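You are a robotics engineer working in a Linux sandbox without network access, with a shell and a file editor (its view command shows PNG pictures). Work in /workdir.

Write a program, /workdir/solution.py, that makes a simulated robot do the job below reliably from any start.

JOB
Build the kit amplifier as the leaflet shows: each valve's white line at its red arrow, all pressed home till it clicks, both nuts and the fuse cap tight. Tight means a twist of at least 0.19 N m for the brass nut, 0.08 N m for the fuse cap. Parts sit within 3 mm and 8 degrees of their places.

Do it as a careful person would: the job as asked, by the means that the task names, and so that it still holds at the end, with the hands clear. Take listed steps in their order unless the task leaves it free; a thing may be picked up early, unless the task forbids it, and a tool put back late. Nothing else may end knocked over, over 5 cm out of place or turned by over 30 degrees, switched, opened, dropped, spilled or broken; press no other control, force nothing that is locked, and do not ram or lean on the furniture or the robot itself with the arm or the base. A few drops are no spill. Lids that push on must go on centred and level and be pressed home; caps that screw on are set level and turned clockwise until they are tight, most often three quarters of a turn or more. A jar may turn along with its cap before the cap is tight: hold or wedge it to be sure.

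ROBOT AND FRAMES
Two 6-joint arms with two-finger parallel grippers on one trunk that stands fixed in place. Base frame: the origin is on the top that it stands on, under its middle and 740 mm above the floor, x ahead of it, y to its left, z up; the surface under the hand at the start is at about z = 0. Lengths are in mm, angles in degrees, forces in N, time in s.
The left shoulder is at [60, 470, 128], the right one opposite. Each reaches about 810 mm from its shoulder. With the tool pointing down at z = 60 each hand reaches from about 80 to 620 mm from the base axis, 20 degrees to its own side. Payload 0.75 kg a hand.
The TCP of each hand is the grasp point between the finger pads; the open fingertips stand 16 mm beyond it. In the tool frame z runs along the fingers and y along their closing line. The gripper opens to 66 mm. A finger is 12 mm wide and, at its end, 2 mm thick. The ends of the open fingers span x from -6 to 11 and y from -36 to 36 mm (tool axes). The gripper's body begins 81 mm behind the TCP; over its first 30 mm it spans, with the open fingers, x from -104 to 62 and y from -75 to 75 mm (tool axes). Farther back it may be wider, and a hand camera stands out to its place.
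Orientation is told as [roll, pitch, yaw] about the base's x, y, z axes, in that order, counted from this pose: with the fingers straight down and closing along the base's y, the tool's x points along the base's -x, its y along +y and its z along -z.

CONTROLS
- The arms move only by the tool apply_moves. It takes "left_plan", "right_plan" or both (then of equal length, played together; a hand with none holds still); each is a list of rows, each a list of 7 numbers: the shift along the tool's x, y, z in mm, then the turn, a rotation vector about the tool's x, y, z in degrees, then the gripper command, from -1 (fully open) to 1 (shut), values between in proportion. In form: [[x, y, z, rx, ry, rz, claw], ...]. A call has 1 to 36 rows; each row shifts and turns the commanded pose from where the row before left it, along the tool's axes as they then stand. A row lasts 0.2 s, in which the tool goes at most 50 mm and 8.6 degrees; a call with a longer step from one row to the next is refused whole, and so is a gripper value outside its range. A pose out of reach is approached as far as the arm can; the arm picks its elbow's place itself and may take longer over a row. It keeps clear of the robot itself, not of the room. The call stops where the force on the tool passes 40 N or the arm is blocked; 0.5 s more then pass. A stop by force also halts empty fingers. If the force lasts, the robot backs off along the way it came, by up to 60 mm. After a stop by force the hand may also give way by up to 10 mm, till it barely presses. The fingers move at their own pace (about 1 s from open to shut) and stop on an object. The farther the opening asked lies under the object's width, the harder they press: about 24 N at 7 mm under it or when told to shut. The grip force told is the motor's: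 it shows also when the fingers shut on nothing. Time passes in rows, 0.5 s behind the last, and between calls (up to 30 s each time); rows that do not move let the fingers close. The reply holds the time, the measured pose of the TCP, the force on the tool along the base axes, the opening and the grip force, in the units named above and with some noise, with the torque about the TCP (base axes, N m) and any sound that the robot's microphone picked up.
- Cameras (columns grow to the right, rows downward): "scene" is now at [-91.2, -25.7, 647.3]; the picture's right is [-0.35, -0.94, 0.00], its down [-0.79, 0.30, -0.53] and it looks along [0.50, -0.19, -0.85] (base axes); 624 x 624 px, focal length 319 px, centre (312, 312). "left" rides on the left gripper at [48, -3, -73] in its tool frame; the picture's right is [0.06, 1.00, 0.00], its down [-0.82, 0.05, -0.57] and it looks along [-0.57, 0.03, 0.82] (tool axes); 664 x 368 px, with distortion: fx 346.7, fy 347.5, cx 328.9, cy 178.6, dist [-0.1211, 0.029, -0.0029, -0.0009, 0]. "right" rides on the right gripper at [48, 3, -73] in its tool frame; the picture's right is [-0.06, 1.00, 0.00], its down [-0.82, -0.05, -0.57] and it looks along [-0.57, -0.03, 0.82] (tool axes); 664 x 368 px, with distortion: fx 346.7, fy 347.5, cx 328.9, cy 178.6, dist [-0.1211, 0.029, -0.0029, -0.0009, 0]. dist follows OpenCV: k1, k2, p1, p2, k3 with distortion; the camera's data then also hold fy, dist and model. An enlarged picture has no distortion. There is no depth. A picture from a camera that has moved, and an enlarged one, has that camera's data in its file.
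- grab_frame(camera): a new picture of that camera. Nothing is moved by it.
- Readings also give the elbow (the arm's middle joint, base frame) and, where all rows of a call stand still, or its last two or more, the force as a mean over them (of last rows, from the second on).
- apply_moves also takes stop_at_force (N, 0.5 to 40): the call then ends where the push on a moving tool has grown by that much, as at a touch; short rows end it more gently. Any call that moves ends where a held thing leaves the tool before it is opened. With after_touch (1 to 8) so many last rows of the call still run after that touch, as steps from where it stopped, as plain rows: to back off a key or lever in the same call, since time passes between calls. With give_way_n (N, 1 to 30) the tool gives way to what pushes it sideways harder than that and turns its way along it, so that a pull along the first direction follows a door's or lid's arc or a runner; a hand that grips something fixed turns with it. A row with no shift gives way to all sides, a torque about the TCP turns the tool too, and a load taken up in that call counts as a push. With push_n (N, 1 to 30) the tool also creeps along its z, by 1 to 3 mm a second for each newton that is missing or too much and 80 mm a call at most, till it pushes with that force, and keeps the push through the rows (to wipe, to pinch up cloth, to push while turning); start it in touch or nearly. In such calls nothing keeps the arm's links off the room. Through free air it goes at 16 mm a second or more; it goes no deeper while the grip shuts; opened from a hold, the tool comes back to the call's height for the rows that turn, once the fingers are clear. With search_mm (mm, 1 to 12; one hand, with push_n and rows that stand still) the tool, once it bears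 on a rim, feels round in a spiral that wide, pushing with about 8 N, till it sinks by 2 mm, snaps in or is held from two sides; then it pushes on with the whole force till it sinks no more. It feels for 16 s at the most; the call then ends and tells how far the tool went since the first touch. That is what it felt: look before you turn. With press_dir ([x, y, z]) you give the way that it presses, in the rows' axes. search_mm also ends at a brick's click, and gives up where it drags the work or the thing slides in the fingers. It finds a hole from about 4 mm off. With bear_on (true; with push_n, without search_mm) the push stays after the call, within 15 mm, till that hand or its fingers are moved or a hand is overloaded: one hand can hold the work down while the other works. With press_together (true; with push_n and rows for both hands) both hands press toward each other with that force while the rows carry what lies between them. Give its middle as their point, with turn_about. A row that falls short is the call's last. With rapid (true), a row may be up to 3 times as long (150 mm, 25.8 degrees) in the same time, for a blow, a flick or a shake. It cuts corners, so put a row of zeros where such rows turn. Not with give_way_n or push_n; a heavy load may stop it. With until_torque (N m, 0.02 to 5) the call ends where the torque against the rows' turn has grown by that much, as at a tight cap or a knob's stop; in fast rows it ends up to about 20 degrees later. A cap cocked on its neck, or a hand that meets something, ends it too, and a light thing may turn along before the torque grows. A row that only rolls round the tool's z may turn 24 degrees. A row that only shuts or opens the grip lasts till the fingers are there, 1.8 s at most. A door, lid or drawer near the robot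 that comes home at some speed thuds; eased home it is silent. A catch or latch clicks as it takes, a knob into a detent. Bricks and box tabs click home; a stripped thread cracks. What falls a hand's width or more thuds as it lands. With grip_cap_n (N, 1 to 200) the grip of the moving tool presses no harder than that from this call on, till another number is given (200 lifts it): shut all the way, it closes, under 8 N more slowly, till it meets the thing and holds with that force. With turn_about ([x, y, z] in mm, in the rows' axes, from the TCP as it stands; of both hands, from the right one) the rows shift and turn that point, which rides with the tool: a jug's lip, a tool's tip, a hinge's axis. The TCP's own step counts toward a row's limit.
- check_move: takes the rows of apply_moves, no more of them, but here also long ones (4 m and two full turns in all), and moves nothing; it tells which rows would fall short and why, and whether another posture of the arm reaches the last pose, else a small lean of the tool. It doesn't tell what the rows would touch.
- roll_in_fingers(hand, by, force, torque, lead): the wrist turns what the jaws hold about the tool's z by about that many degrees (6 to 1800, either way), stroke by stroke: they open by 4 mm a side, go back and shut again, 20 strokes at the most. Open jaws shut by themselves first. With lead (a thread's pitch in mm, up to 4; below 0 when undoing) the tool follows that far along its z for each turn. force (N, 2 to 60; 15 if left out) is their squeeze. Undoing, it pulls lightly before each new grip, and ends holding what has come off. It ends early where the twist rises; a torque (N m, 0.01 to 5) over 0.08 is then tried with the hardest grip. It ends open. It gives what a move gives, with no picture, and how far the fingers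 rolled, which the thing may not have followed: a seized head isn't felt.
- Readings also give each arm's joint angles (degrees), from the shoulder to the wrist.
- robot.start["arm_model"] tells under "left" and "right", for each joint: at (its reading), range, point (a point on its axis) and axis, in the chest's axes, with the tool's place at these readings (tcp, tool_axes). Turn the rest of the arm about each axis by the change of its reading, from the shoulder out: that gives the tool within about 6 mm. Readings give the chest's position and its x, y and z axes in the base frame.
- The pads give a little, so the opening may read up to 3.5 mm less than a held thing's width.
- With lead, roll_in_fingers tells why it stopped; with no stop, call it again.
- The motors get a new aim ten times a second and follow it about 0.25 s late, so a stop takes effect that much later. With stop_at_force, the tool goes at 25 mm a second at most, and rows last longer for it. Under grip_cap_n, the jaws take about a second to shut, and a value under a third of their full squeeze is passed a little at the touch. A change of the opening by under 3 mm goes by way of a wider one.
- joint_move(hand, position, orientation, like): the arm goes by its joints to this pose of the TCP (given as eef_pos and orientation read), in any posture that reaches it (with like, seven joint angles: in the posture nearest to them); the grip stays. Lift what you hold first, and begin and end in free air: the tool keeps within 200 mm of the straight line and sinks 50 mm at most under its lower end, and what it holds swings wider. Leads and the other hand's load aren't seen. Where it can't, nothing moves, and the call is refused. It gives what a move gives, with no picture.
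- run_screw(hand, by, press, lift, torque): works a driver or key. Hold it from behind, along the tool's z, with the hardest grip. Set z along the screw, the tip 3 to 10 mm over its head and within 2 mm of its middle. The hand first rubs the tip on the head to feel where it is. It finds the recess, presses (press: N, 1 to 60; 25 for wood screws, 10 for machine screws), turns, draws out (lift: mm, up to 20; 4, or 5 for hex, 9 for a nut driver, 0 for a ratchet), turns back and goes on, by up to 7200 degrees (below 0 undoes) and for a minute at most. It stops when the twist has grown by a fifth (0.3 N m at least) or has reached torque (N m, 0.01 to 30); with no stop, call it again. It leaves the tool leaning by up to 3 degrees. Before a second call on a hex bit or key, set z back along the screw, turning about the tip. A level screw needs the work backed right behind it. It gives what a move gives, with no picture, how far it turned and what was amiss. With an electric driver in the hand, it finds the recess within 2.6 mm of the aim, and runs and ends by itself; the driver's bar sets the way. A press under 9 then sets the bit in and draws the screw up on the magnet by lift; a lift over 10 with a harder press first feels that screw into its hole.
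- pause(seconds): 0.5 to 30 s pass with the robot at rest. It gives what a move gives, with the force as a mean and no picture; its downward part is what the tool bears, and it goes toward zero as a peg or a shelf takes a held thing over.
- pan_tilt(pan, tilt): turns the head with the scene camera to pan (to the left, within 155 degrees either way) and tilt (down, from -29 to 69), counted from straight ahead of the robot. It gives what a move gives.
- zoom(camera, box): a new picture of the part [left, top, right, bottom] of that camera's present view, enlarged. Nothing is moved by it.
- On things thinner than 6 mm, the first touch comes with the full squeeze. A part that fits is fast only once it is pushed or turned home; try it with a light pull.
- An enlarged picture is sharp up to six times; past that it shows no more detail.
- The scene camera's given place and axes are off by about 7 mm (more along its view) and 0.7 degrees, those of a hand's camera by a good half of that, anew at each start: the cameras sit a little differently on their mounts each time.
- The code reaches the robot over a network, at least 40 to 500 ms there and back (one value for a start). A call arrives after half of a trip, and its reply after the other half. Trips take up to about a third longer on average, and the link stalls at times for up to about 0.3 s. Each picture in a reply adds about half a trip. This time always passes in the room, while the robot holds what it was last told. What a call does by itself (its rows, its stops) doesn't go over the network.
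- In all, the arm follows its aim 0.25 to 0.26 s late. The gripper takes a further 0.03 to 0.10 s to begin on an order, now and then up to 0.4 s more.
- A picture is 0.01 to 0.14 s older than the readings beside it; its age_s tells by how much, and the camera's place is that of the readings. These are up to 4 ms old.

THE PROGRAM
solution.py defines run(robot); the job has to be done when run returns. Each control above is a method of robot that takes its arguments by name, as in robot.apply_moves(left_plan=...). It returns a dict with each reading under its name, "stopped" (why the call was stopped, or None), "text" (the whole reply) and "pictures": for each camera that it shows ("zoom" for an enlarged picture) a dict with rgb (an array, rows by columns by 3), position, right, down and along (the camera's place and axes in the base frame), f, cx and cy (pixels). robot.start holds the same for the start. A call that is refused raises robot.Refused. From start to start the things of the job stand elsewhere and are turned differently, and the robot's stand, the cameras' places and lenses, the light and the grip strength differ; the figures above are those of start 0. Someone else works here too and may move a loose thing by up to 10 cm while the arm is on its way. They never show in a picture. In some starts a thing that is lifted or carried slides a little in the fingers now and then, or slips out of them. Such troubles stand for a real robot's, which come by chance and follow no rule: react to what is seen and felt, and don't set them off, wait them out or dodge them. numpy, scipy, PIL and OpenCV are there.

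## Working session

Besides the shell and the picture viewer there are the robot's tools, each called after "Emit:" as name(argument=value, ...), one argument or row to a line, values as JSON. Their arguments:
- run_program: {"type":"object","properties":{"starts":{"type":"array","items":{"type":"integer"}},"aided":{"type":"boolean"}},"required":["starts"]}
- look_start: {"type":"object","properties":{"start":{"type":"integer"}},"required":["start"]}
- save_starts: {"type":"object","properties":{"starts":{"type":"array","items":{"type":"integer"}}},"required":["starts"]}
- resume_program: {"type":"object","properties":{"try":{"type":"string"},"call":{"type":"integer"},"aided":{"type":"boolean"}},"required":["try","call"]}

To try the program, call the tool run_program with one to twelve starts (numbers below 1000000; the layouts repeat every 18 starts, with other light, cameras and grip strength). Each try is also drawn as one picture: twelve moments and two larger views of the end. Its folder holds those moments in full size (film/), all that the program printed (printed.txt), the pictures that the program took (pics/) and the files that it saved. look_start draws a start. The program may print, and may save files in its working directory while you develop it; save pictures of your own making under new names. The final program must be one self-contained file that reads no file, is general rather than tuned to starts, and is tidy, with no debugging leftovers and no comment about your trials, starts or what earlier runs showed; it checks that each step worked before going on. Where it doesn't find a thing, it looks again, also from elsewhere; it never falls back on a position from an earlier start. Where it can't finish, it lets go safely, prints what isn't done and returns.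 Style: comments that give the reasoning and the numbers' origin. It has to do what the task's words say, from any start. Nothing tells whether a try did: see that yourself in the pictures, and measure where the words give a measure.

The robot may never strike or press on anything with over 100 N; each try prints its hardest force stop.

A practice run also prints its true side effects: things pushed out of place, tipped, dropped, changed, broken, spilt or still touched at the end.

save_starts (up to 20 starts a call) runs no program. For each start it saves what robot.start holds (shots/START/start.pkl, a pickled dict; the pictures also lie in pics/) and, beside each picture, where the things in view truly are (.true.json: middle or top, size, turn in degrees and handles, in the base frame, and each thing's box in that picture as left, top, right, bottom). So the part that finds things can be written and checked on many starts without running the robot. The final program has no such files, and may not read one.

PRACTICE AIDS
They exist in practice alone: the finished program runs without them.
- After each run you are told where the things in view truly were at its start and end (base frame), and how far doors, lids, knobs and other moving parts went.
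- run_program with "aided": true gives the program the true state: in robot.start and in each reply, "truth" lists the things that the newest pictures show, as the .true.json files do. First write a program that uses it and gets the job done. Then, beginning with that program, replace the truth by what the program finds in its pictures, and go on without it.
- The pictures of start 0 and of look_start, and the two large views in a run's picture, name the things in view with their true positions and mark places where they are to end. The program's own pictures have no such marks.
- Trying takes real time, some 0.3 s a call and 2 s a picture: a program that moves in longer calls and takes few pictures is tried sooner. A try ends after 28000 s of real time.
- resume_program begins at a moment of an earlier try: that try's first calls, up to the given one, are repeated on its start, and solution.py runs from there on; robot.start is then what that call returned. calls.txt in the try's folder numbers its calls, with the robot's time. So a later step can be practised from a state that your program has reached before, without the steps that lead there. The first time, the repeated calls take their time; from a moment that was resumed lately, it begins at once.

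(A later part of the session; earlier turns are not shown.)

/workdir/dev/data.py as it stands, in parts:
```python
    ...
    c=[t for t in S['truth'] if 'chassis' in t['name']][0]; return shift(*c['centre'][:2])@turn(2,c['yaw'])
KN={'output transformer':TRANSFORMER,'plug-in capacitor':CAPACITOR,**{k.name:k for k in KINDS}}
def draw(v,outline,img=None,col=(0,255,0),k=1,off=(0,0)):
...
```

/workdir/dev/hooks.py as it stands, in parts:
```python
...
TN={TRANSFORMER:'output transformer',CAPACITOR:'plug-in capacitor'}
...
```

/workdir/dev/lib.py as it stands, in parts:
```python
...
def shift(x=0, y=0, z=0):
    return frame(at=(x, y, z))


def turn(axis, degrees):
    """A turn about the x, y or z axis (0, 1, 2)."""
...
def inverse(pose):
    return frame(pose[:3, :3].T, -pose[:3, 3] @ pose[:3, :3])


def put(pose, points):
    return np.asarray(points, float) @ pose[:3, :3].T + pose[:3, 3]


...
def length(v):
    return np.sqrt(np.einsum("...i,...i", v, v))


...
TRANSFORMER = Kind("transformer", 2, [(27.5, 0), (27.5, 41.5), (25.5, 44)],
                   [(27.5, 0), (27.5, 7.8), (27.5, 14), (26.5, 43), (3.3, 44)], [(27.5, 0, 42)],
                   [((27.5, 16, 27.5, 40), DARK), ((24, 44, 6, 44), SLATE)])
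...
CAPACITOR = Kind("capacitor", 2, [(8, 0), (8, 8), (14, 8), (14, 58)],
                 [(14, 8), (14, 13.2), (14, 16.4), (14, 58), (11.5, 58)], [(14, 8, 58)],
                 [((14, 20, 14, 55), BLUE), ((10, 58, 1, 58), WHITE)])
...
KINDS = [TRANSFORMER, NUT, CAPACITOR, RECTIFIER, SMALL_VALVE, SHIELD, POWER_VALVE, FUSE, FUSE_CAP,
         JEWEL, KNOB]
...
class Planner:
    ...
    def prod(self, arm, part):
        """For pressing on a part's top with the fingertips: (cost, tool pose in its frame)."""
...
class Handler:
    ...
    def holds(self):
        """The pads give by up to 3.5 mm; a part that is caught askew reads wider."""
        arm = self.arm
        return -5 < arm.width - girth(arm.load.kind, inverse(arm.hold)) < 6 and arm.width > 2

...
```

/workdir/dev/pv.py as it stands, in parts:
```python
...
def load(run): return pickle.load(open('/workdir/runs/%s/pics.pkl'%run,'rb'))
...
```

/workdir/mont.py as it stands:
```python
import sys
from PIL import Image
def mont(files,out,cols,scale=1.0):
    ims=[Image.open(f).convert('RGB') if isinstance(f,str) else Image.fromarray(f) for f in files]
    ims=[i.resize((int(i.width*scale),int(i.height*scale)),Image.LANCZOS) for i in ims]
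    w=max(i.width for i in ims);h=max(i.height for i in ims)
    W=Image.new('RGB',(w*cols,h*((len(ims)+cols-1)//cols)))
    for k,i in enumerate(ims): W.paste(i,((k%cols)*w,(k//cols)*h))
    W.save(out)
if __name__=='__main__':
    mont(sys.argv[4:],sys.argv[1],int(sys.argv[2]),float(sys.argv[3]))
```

```bash
cd /workdir && python3 dev/lg.py 022_start56 39 700 -v | grep -v -E "slide|DIPTEST|contrast|find_line|chassis|HOLD" | awk '{n=substr($2,2)+0} n<365 || n>548' | cut -c1-165 | grep -v "^.* permits" | head -120
```

```text
55 #39  missing [] racks 3 leaflets 2 fallen ['rectifier valve', 'small valve'] min score 0.54
55 #39 PICK rectifier valve right at [321.2 -277.7 32.3] lean 80 tilt 60 open 50.0 score 0.57
94 #41  look locate 0.57 mv [0.7 0.1 0.6] turn 0.4 w 50.0 t-m [-0.1 0.9 1. ] yaw -95 tilt 82 z [1.0, 65.0]
102 #47  look check_hold 0.63 mv [-0.2 0.9 0.2] turn 0.5 w 30.5 t-m [-0.4 0.2 1.1] yaw -93 tilt 83 z [26.0, 89.0]
102 #47 SET DOWN [45. -215. 0.]
113 #50  look check_hold 0.57 mv [-0.5 0 0.3] turn 0.9 w 30.5 t-m [-1.9 1.6 0.9] yaw -117 tilt 2 z [17.0, 121.0]
118 #53  dip(3) -1.1 miss [-0.4 1.3] F [0.1, -2.0, 2.2] [-0.03, -0.07, -0.02] w 30.5 
121 #55 PICK rectifier valve right at [45. -214. 51.] lean 0 tilt 12 open 55.0 score 0.57
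127 #57  look locate 0.65 mv [2.2 -1.7 -0.5] turn 0.0 w 55.5 t-m [-0.4 0.1 0 ] yaw -117 tilt 0 z [0.0, 102.0]
145 #68  line True
145 #68 MOUNT rectifier valve [0 56.]
149 #70  look check_hold 0.43 mv [1.7 0.9 -0.4] turn 0.2 w 35.3 t-m [1. -0.6 -0.7] yaw -1 tilt 4 z [70.0, 175.0]
161 #80  dip(8) 1.1 miss [0.6 -0.2] [1.9 -0.5 11.3 -0.5 -0.4 -0.4] F [-3.4, -6.2, -0.6] [-0.09, -0.01, 0.0] w 35.3 
173 #89  dip(8) 0.2 miss [-0.2 -0.1] [0.8 -1.8 10.4 -0.4 -0.4 -0.4] F [-4.7, -8.7, -2.1] [0.03, -0.09, -0.04] w 35.0 
182 #95  dip(5) 0.2 miss [-0.6 0.3] [-0.4 1.4 10.4 0.1 0.2 0 ] F [-2.0, -2.4, -1.1] [0.06, -0.1, -0.01] w 35.0 
195 #105  dip(9) 0.1 miss [-0.2 -0.6] [-0.3 -0.1 10.3 0 -0.1 -0.1] F [-4.7, -6.9, -1.1] [0.02, -0.07, -0.03] w 35.0 
203 #111  dip(5) 0.1 miss [-0.1 -0.8] [1.9 0.1 10.3 -0.1 -0.5 -0.2] F [-2.0, -4.1, -0.8] [0.1, -0.1, -0.05] w 35.0 
216 #121  dip(9) 0.1 miss [-0.4 -1.5] [2.4 -0.9 10.3 -0.1 -0.6 -0.1] F [-3.0, -4.6, 0.8] [-0.09, -0.03, -0.08] w 35.0 
234 #122  the right tool went since the first touch: [3.9, -5.6, -8.4] | stopped in row 2 (right hand): it sank and bears again, or is held from two sides
234 #122  press 8 {'search_mm': 5} [4.4 5.2 2. 0.6 0.7 0.7] F [0.59, 0.31, 9.71] [-0.25, 0.09, 0.04] w 35.0 unsynced
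236 #123  press 11 [3.5 7.5 1.6 1.4 1.3 1. ] F [1.43, 3.18, 9.85] [-0.56, 0.16, 0.13] w 35.0 unsynced
253 #124  the right tool went since the first touch: [-3.1, -1.1, -1.3]
253 #124  press 8 {'search_mm': 5} [2.2 4.3 0.7 1.5 3.6 0.7] F [-1.47, 0.31, 10.03] [0.21, -0.04, -0.09] w 35.0 unsynced
254 #125  press 16 [1.9 5.1 0.6 2.2 4.4 1.1] F [1.97, 12.03, 13.91] [-0.14, 0.18, -0.07] w 35.0 unsynced
254 #125  inserted False [] tool lean 15
256 #126  lower 20 F [2.2, 10.4, -0.5] [0.3, 0.18, 0.05] w 35.0 unsynced
257 #128  look check_hold 0.39 mv [-0.1 0 0 ] turn 0.0 w 35.0 t-m [-1.3 0.6 1.6] yaw -0 tilt 4 z [56.0, 162.0]
264 #133  dip(3) -1.1 miss [0.2 0.1] [-1.8 1.6 9.1 -0.3 0 -0.3] F [1.9, 3.6, 2.6] [-0.05, 0.1, -0.02] w 35.0 
275 #141  dip(7) -0.9 miss [-0.4 -0.5] [0.9 -2. 9.3 -0.4 -0.4 -0.1] F [-1.5, -1.9, -0.1] [-0.05, 0.02, 0.03] w 35.0 
284 #148  dip(6) -1.1 miss [-0.4 -0.5] [-0.5 1.5 9.1 -0.2 0.2 -0.1] F [1.8, 3.2, 0.4] [-0.03, 0.04, 0.0] w 35.0 
292 #154  dip(5) -1.2 miss [-0.2 0.6] [-1.9 -0.6 9. -0.5 -0.1 -0.2] F [-1.5, -2.0, 1.1] [-0.08, 0.1, 0.0] w 35.0 
301 #160  dip(5) -1.4 miss [-0.3 -0.3] [0.2 0.5 8.8 -0.3 -0.3 -0.2] F [2.2, 2.8, 1.7] [-0.08, 0.1, 0.0] w 35.0 
306 #164  dip(3) -1.1 miss [-0.1 0.1] [-0.7 0 9.1 -0.2 -0.3 -0.1] F [0.1, -0.4, 0.1] [-0.03, 0.04, 0.0] w 35.0 
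324 #165  the right tool went since the first touch: [-0.4, -6.3, -0.8]
324 #165  press 8 {'search_mm': 5} [0.8 3. 8.4 1.1 1.7 0.4] F [0.28, -0.29, 9.77] [0.15, 0.03, 0.03] w 35.0 unsynced
324 #165  inserted False [] tool lean 14
325 #166  lower 20 F [-3.5, -6.5, -2.5] [0.04, -0.02, -0.01] w 35.0 unsynced
326 #168  look check_hold 0.38 mv [0 0 0.] turn 0.2 w 35.0 t-m [-1.1 0.2 1.2] yaw -1 tilt 5 z [69.0, 176.0]
332 #172  dip(2) -1.0 miss [-0.2 -0.4] [-0.2 0.7 9.2 0.1 -0.1 0 ] F [2.8, 3.6, 1.0] [-0.04, 0.01, 0.0] w 35.0 
339 #177  dip(4) -1.4 miss [-0.1 -0.3] [0.2 -1.3 8.8 -0.1 -0.2 -0.1] F [1.2, 1.1, 0.2] [-0.05, 0.05, -0.02] w 35.0 
348 #184  dip(6) -0.9 miss [0 -0.4] [0.1 2.1 9.3 -0.3 -0.5 -0.4] F [3.7, 5.5, 3.1] [-0.02, 0.02, 0.01] w 35.0 
353 #187  dip(2) -1.0 miss [-0.2 0.2] [-1.3 -0.1 9.2 -0.2 -0.1 0 ] F [-1.0, -2.7, -1.2] [0.04, 0.01, 0.0] w 35.0 
364 #195  dip(7) -1.2 miss [-0.5 -0.3] [1.1 -0.1 9. -0.2 0.1 0.2] F [3.0, 6.3, 2.8] [0.04, 0.03, 0.0] w 35.0 
374 #203  dip(7) -1.3 miss [0 -0.1] [0.3 -0.4 8.9 0 0.1 -0.1] F [0.5, 1.5, -0.4] [-0.06, 0.03, 0.02] w 35.0 
383 #204  the right tool went since the first touch: [-2.3, 10.7, 0.3]
383 #204  press 8 {'search_mm': 5} [-13.5 2.8 9.4 2.3 1.7 -0.7] F [0.06, -1.82, 9.3] [-0.19, -0.08, -0.01] w 35.0 unsynced
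383 #204  inserted False [] tool lean 15
385 #205  lower 20 F [0.5, 0.3, -0.3] [-0.05, 0.09, 0.04] w 35.0 unsynced
386 #207  look check_hold 0.26 mv [0.1 0 0 ] turn 0.0 w 35.0 t-m [-2.5 -0.3 2.7] yaw -1 tilt 14 z [65.0, 174.0]
394 #213  dip(4) -1.4 miss [-0.1 -0.1] [0.1 0.1 8.8 -0.3 -0.5 -0.1] F [2.6, 5.1, 2.9] [-0.04, 0.12, 0.01] w 35.0 
400 #217  dip(3) -1.3 miss [0.1 0.2] [0 -1. 8.9 -0.3 -0.6 0 ] F [4.0, 4.9, 1.0] [-0.06, 0.02, -0.01] w 35.0 
413 #227  dip(9) -1.7 miss [-0.9 -1.6] [1.6 1.1 8.5 -0.5 -1.1 -0.2] F [0.1, 0.2, 0.1] [0.14, 0.04, 0.02] w 35.0 
418 #230  dip(2) -1.0 miss [0.1 0 ] [-0.4 -0.6 9.2 -0.1 -0.2 0.2] F [0.0, -0.7, -0.6] [-0.05, 0.02, -0.03] w 35.0 
431 #240  dip(9) -1.2 miss [-0.8 -2.1] [4.3 -0.2 9. -0.7 -0.9 -0.3] F [1.8, 2.7, 0.2] [-0.06, 0.06, 0.01] w 35.0 
442 #249  dip(8) -1.4 miss [-0.7 -0.3] [2.1 -0.3 8.8 -0.1 -0.5 -0.1] F [-1.6, -3.7, -1.8] [-0.04, 0.05, 0.0] w 35.0 
457 #250  the right tool went since the first touch: [-11.7, 4.7, -8.0] | stopped in row 2 (right hand): it sank and bears again, or is held from two sides
457 #250  press 8 {'search_mm': 5} [-5.7 -9.7 0.7 1.2 1.6 -0.1] F [1.88, 1.22, 9.2] [-0.08, 0.11, -0.02] w 35.1 unsynced
459 #251  press 11 [-9.8 -6.8 0.5 2.1 3. 0.2] F [2.75, 5.19, 8.93] [-0.17, 0.17, 0.06] w 35.1 unsynced
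476 #252  the right tool went since the first touch: [-4.8, 7.2, -7.7]
476 #252  press 8 {'search_mm': 5} [-16.7 -12.1 -7.2 2.3 3.2 -0.7] F [0.65, -0.25, 9.58] [-0.05, 0.19, 0.07] w 35.1 unsynced
478 #253  press 16 [-13.2 -4.7 -23.3 2.8 3.1 -1.3] F [4.15, 1.05, 10.01] [0.02, 0.13, 0.01] w 35.1 unsynced
478 #253  inserted False [] tool lean 15
481 #254  lower 20 F [-4.3, -7.8, -3.5] [0.05, 0.01, -0.02] w 35.0 unsynced
482 #255 TROUBLE the rectifier valve does not go home ['mount', 'deliver', 'advance', 'build', 'run']
482 #255 RECOVER
483 #256 SET DOWN [45. -125. 0.]
489 #258  look check_hold -0.18 mv [-6.7 6.3 1.5] turn 0.0 w 35.0 t-m [3.5 -14.3 8.8] yaw -3 tilt 60 z [30.0, 116.0]
494 #261  dip(2) -3.6 miss [-0.8 0.4] F [0.3, -0.5, -1.7] [-0.01, 0.05, 0.04] w 35.0 
498 #263 SURVEY
502 #274  missing [] racks 3 leaflets 2 fallen ['small valve', 'rectifier valve'] min score 0.54
502 #274 PICK rectifier valve right at [43.2 -120.1 17.5] lean 89 tilt 60 open 51.0 score 0.63
539 #276  look locate 0.57 mv [0.9 -0.9 0.6] turn 0.0 w 51.1 t-m [0.1 2.1 0.7] yaw -89 tilt 87 z [-6.0, 42.0]
548 #283  look check_hold 0.52 mv [-0.6 0 -0.2] turn 0.1 w 30.5 t-m [-0.4 1.4 0 ] yaw -80 tilt 87 z [19.0, 66.0]
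548 #283 SET DOWN [45. -245. 0.]
560 #286  look check_hold 0.53 mv [-0.3 0.1 0 ] turn 0.0 w 30.5 t-m [-0.2 1. 1.8] yaw -100 tilt 1 z [16.0, 119.0]
564 #288  dip(2) -1.5 miss [-0.1 -0.1] F [0.2, -1.0, 2.4] [-0.06, 0.1, -0.02] w 30.5 
567 #290 PICK rectifier valve right at [44.9 -245.6 51. ] lean 0 tilt 12 open 55.0 score 0.63
572 #292  look locate 0.65 mv [-0.5 0.6 0.1] turn 0.0 w 54.6 t-m [-0.8 0.4 0 ] yaw -100 tilt 0 z [0.0, 102.0]
589 #303  line True
589 #303 MOUNT rectifier valve [0 56.]
593 #305  look check_hold 0.63 mv [0.6 0.1 -0.2] turn 0.6 w 35.3 t-m [1.1 -0.6 0.3] yaw 0 tilt 1 z [71.0, 174.0]
606 #315  dip(9) -0.9 miss [-0.7 -0.8] [0.6 -0.3 9.3 -0.2 -0.8 -0.1] F [0.6, 0.6, 2.1] [0.11, -0.08, -0.03] w 35.3 
615 #321  dip(5) -1.8 miss [0.1 0.3] [-2.1 0.2 8.4 -0.1 0.4 0.1] F [2.3, 1.6, 0.2] [0.12, -0.11, 0.02] w 35.3 
626 #329  dip(7) -2.3 miss [-0.4 -0.5] [-1.8 0.3 7.9 -0.4 0 0.4] F [-2.7, -4.5, -1.6] [0.15, -0.17, -0.06] w 35.3 
628 #330  heard: snap
628 #330  lower -2 [-1.9 0.7 0 0.2 0.4 0.2] F [-1.7, -3.4, -1.9] [0.3, -0.02, 0.07] w 35.3 
628 #330  inserted True ['snap'] tool lean 11
631 #334  look confirm 0.66 mv [-0.3 0.2 0 ] turn 0.1 w 55.1 t-m [-0.3 -0.1 0.4] yaw -1 tilt 0 z [51.0, 153.0]
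631 #334  mounted t-m [0 0 0.5] yaw -1 tilt 0 z [51.0, 153.0] likeness 0.70
631 #334 PICK pointer knob right at [110.7 -18.8 9.3] lean 0 tilt 0 open 45.0 score 0.92
637 #336  look locate 0.80 mv [0 -0.2 0 ] turn 0.0 w 45.2 no truth
637 #336 PICK pointer knob right at [110.7 -19. 9.4] lean 0 tilt 0 open 45.0 score 0.92
649 #339  look locate 0.75 mv [0.2 0.9 0 ] turn 0.0 w 45.2 no truth
660 #348 MOUNT pointer knob [30 -66.]
673 #351  look check_hold 0.62 mv [0.4 0 0.3] turn 0.3 w 27.2 no truth
677 #354  dip(2) -4.7 miss [-0.2 0.4] [-0.6 -1. 5.8 -0.3 -0.7 0 ] F [-1.1, -0.9, -0.7] [-0.03, -0.09, -0.07] w 27.2 
689 #363  dip(8) 3.7 miss [0.4 -0.3] [-0.7 1.7 14.2 0 0.1 0.1] F [-1.4, -1.4, 6.4] [0.0, -0.07, -0.05] w 27.2 
948 #551  look check_hold 0.66 mv [0.2 -0.1 0 ] turn 0.1 w 27.2 no truth
960 #559  dip(8) -4.5 miss [0.4 0.1] [0 -0.3 6. -0.7 -0.4 -0.3] F [-0.5, -1.9, -1.6] [0.04, -0.05, 0.01] w 27.2 
962 #560  heard: snap
962 #560  lower -2 [0.3 0.2 0.6 -0.1 0.2 -0.2] F [-0.7, -2.0, 2.5] [0.01, 0.12, 0.03] w 27.2 
962 #560  inserted True ['snap'] tool lean 1
965 #564  look confirm 0.76 mv [-0.3 0.3 -0.3] turn 1.0 w 44.9 no truth
965 #564  mounted no truth likeness 0.70
965 #564 PICK pointer knob left at [185.5 213.5 9.4] lean 0 tilt 0 open 45.0 score 0.90
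975 #567  look locate 0.76 mv [-0.4 -0.1 0 ] turn 0.0 w 44.8 no truth
975 #567 PICK pointer knob left at [185.8 213.7 9.4] lean 0 tilt 0 open 45.0 score 0.90
983 #569  look locate 0.73 mv [-0.4 0.7 0 ] turn 0.0 w 44.8 no truth
991 #575 MOUNT pointer knob [-30 -66.]
997 #577  look check_hold 0.66 mv [0.5 0.8 -0.1] turn 0.0 w 27.3 no truth
1004 #582  dip(4) -3.3 miss [0.2 0 ] [-0.5 -0.6 7.2 -0.4 0.5 0 ] F [-1.2, 4.5, -2.3] [-0.17, -0.04, -0.01] w 27.3 
1006 #583  heard: snap
1006 #583  lower -2 [-0.4 -0.1 0.5 -0.2 0.1 0 ] F [-2.2, 5.2, 0.0] [-0.12, 0.0, -0.05] w 27.3 
1006 #583  inserted True ['snap'] tool lean 0
1009 #587  look confirm 0.78 mv [-0.2 0.1 -0.4] turn 1.1 w 45.9 no truth
1009 #587  mounted no truth likeness 0.76
1014 #589 END rectifier valve t-m [0 0 0.5] yaw -1 tilt 0 z [51.0, 153.0]
1014 #589 END pointer knob no truth
1014 #589 END pointer knob no truth
```

```bash
cd /workdir && python3 dev/lg.py 022_start56 55 72 -v | cut -c1-165; cat dev/pv.py; python3 dev/pv.py 022_start56 64 66 68 70
```

```text
121 #55 PICK rectifier valve right at [45. -214. 51.] lean 0 tilt 12 open 55.0 score 0.57
127 #57  look locate 0.65 mv [2.2 -1.7 -0.5] turn 0.0 w 55.5 t-m [-0.4 0.1 0 ] yaw -117 tilt 0 z [0.0, 102.0]
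138 #64  look find_line 0.62 mv [0.6 0.2 -0.2] turn 0.0 w 35.3 t-m [0 -0.4 -0.1] yaw -117 tilt 0 z [190.0, 292.0]
138 #64  contrast max -0 at 269 -> (None, False)
142 #66  look find_line 0.57 mv [0.5 -0.2 0 ] turn 0.3 w 35.3 t-m [-0.2 0.1 -0.8] yaw -118 tilt 1 z [189.0, 292.0]
142 #66  contrast max 98 at 153 -> (np.float64(153.23359383478163), False)
145 #68  look find_line 0.59 mv [0.6 -0.2 0.4] turn 0.1 w 35.3 t-m [-0.4 -0.3 -0.1] yaw -117 tilt 0 z [189.0, 291.0]
145 #68  contrast max 99 at 153 -> (np.float64(153.01328933422602), True)
145 #68  line True
145 #68 MOUNT rectifier valve [0 56.]
149 #70  look check_hold 0.43 mv [1.7 0.9 -0.4] turn 0.2 w 35.3 t-m [1. -0.6 -0.7] yaw -1 tilt 4 z [70.0, 175.0]
149 #72  chassis right sup 0.87 hits 162 [-0.3 -0.4 -0.3 -0.1 0 0 ]
"""pv.py RUN n n n : montage of logged pictures with the fits drawn"""
import sys; sys.path[:0]=['/workdir/dev']
from data import *
def load(run): return pickle.load(open('/workdir/runs/%s/pics.pkl'%run,'rb'))
def pview(p):
    pic=dict(p['p']); pic['rgb']=cv2.imdecode(pic['png'],1); v=mkview(pic,p['cam'],p['pose'])
    for name,(pose,w) in p['tool'].items():
        if p['cam'] in('scene',name):
            for h in hand_pieces(w)[:None if p['cam']=='scene' else 4]: v.cover(put(pose,corners(h)))
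    return v
def render(p,dots=True):
    v=pview(p); img=v.rgb.copy()
    if dots:
        cs,_=cv2.findContours(v.covered,cv2.RETR_LIST,cv2.CHAIN_APPROX_SIMPLE); cv2.drawContours(img,cs,-1,(0,120,255),1)
        if 'seen' in p:
            k=KINDS[p['kind']]
            for pose,col in((p['guess'],(255,0,255)),(p['seen'],(0,255,0))):
                px,_=in_picture(v,moved(pose,k.outline(put(inverse(pose),v.eye))))
                for q in px[v.shows(px,0)]: cv2.circle(img,tuple(map(int,q.round())),1,col,-1)
        else: img=draw(v,moved(p['chassis'],chassis_outline(put(inverse(p['chassis']),v.eye))),img)
    cv2.putText(img,'%d %s'%(p['n'],p['tag']),(5,15),0,.5,(255,255,0),1); return img
if __name__=='__main__':
    P=load(sys.argv[1]); dots=not os.environ.get('RAW'); ims=[render([p for p in P if p['n']==int(n)][-1],dots) for n in sys.argv[2:]]
    mont(ims,'/workdir/tmp/v.png',min(len(ims),int(os.environ.get('COLS',2))),float(os.environ.get('SC',1)))
```

View /workdir/tmp/v.png

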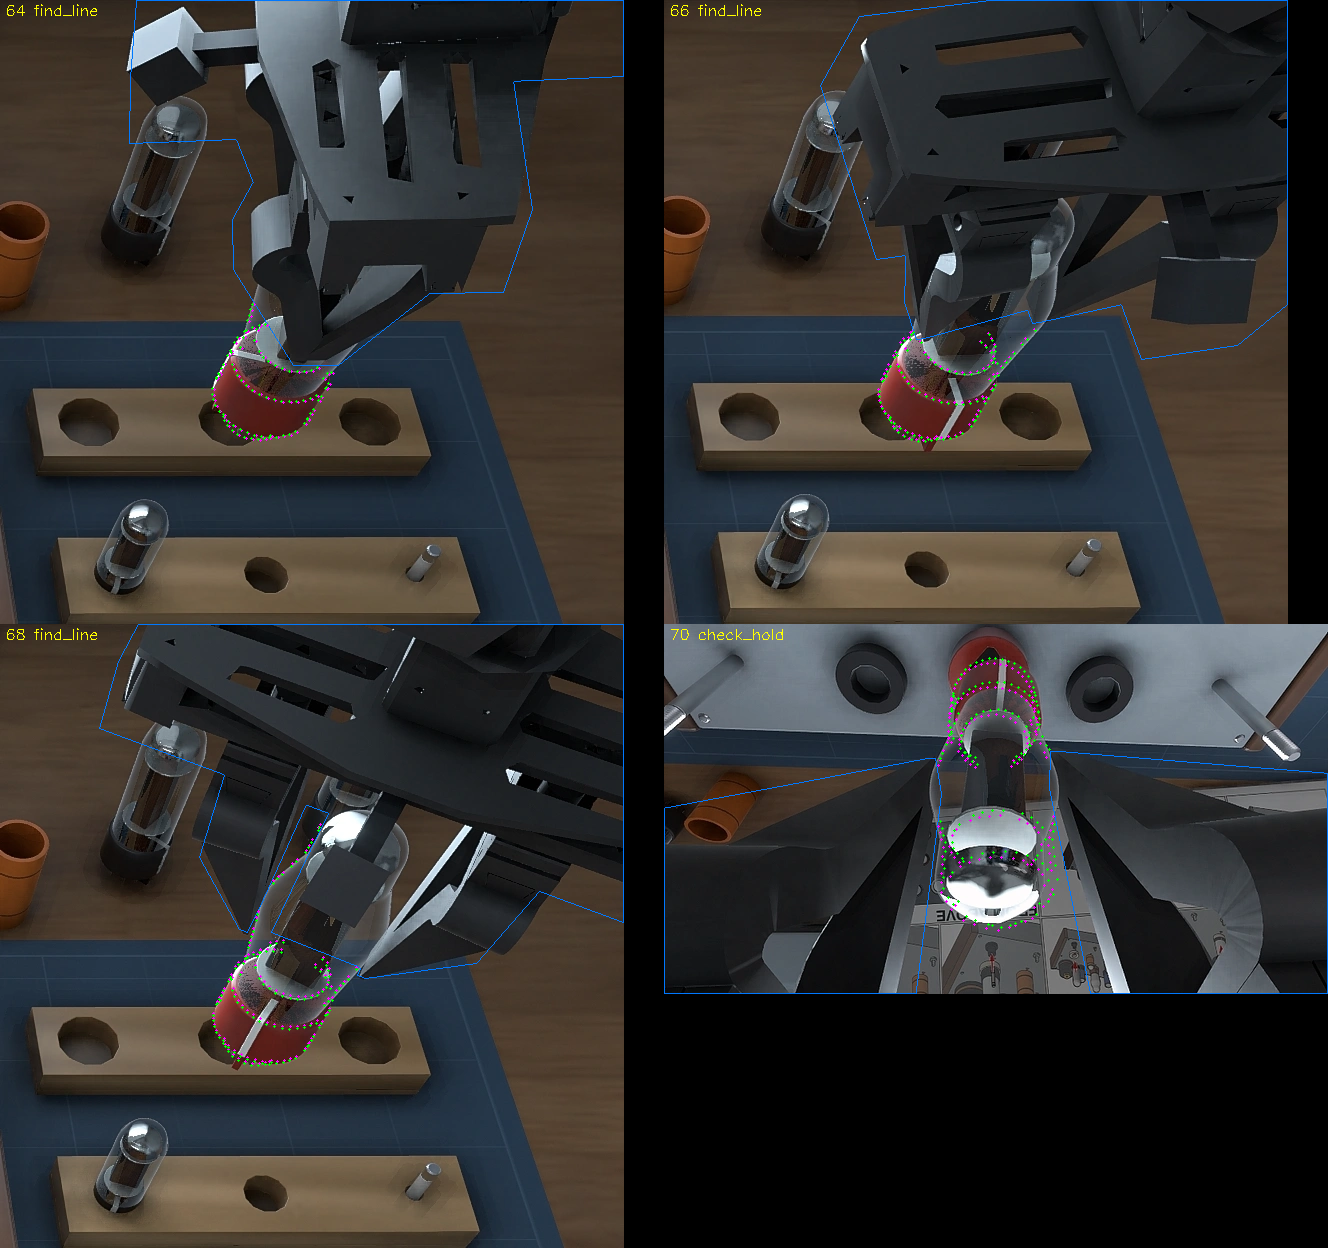

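```bash
cd /workdir
cat dev/data.py | head -40; cat > tmp/h1.py <<'E'
import sys,glob; sys.path[:0]=['/workdir/dev']
from pv import *
out=[]
for run in sorted(glob.glob('/workdir/runs/02[0-9]_start*')+glob.glob('/workdir/runs/01[7-9]_start*')):
    run=run.split('/')[-1]
    try: P=load(run)
    except Exception: continue
    for p in P:
        if p['tag']=='check_hold' and 'seen' in p:
            k=KINDS[p['kind']]; TN={TRANSFORMER:'output transformer',CAPACITOR:'plug-in capacitor'}
            c=[t for t in p['truth'] if 'chassis' in t['name']]
            W=p['chassis']@inverse(shift(*c[0]['centre'][:2])@turn(2,c[0]['yaw'])) if c else None
            T=[t for t in p['truth'] if t['name']==TN.get(k,k.name)]
            g=put(p['guess'],k.middle)
            t=min(T,key=lambda t:length(put(W,t['centre'])-g),default=None) if W is not None else None
            q={a:p[a] for a in('n','p','cam','pose','tool','kind','guess','seen','score','chassis','parts')}; q['run']=run
            q['true']=None if t is None or length(put(W,t['centre'])-g)>40 else (put(W,t['centre']),t.get('tilt'))
            out.append(q)
pickle.dump(out,open('/workdir/tmp/holds.pkl','wb'))
import collections
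print(len(out),collections.Counter(KINDS[q['kind']].name for q in out),sum(q['true'] is not None for q in out))
E
python3 tmp/h1.py
```

```text
import os; os.environ['OPENBLAS_NUM_THREADS']='1'
import pickle, sys, glob, time, numpy as np
sys.path[:0]=['/workdir/dev','/workdir']
from lib import *
from mont import mont
np.set_printoptions(precision=1,suppress=True,linewidth=200)
def survey(n):
    f='/workdir/tmp/sv%d.pkl'%n
    if not os.path.exists(f):
        P=pickle.load(open(glob.glob('/workdir/runs/01[034]_start%d/pics.pkl'%n)[0],'rb'))
        T=[p for p in P if p['tag']=='tile']; pic=dict(T[0]['p']); pic['rgb']=np.vstack([np.hstack([t['p']['rgb'] for t in T[4*j:4*j+4]]) for j in range(2)])
        truth={}
        for p in P:
            for t in p['truth']: truth[t['name'],tuple(np.round(np.array(t['centre'])/1000,6))]=t
        U=[]
        for t in truth.values():
            if not any(u['name']==t['name'] and length(np.subtract(u['centre'],t['centre']))<5 for u in U): U.append(t)
        pickle.dump(dict(pic=pic,pose=T[0]['pose'],chassis=T[0]['chassis'],tool=T[0]['tool'],q=T[0]['q'],truth=U,other=[p for p in P if p['tag'] in('lying','lyingzoom','pan','overview')],cal=[p for p in P if p['tag'] is None]),open(f,'wb'))
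    return pickle.load(open(f,'rb'))
def mkview(pic,cam,pose):
    v=View(pic,cam); v.pose=pose; return v
def true_chassis(S):
    c=[t for t in S['truth'] if 'chassis' in t['name']][0]; return shift(*c['centre'][:2])@turn(2,c['yaw'])
KN={'output transformer':TRANSFORMER,'plug-in capacitor':CAPACITOR,**{k.name:k for k in KINDS}}
def draw(v,outline,img=None,col=(0,255,0),k=1,off=(0,0)):
    img=v.rgb.copy() if img is None else img
    px,_=in_picture(v,outline)
    for p in px[v.shows(px,0)]:
        q=((p+.5-off)*k-.5).round().astype(int)
        if 0<=q[0]<img.shape[1] and 0<=q[1]<img.shape[0]: cv2.circle(img,tuple(map(int,q)),1 if k>1 else 0,col,-1)
    return img
def crop(v,outline,size=330,pad=1.25,gain=1.0,dots=True):
    px,_=in_picture(v,outline); c=(px.min(0)+px.max(0))/2; h=(px.max(0)-px.min(0)).max()/2*pad+3; k=size/(2*h); off=c-h
    img=cv2.warpAffine(v.rgb,np.array([[k,0,(.5-off[0])*k-.5],[0,k,(.5-off[1])*k-.5]]),(size,size),flags=cv2.INTER_CUBIC)
    img=(255*(img/255.)**(1/gain)).astype(np.uint8)
    return draw(v,outline,img,k=k,off=off) if dots else img
def cover_fingers(v,p):
    pose,w=p['tool'][v.camera]
    for h in hand_pieces(w)[:2]: v.cover(put(pose,corners(h)))
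def robot_solids():
185 Counter({'small valve': 58, 'power valve': 25, 'brass nut': 19, 'capacitor': 18, 'transformer': 14, 'pointer knob': 12, 'rectifier valve': 11, 'lamp lens': 10, 'valve shield': 7, 'fuse': 6, 'fuse cap': 5}) 164
```

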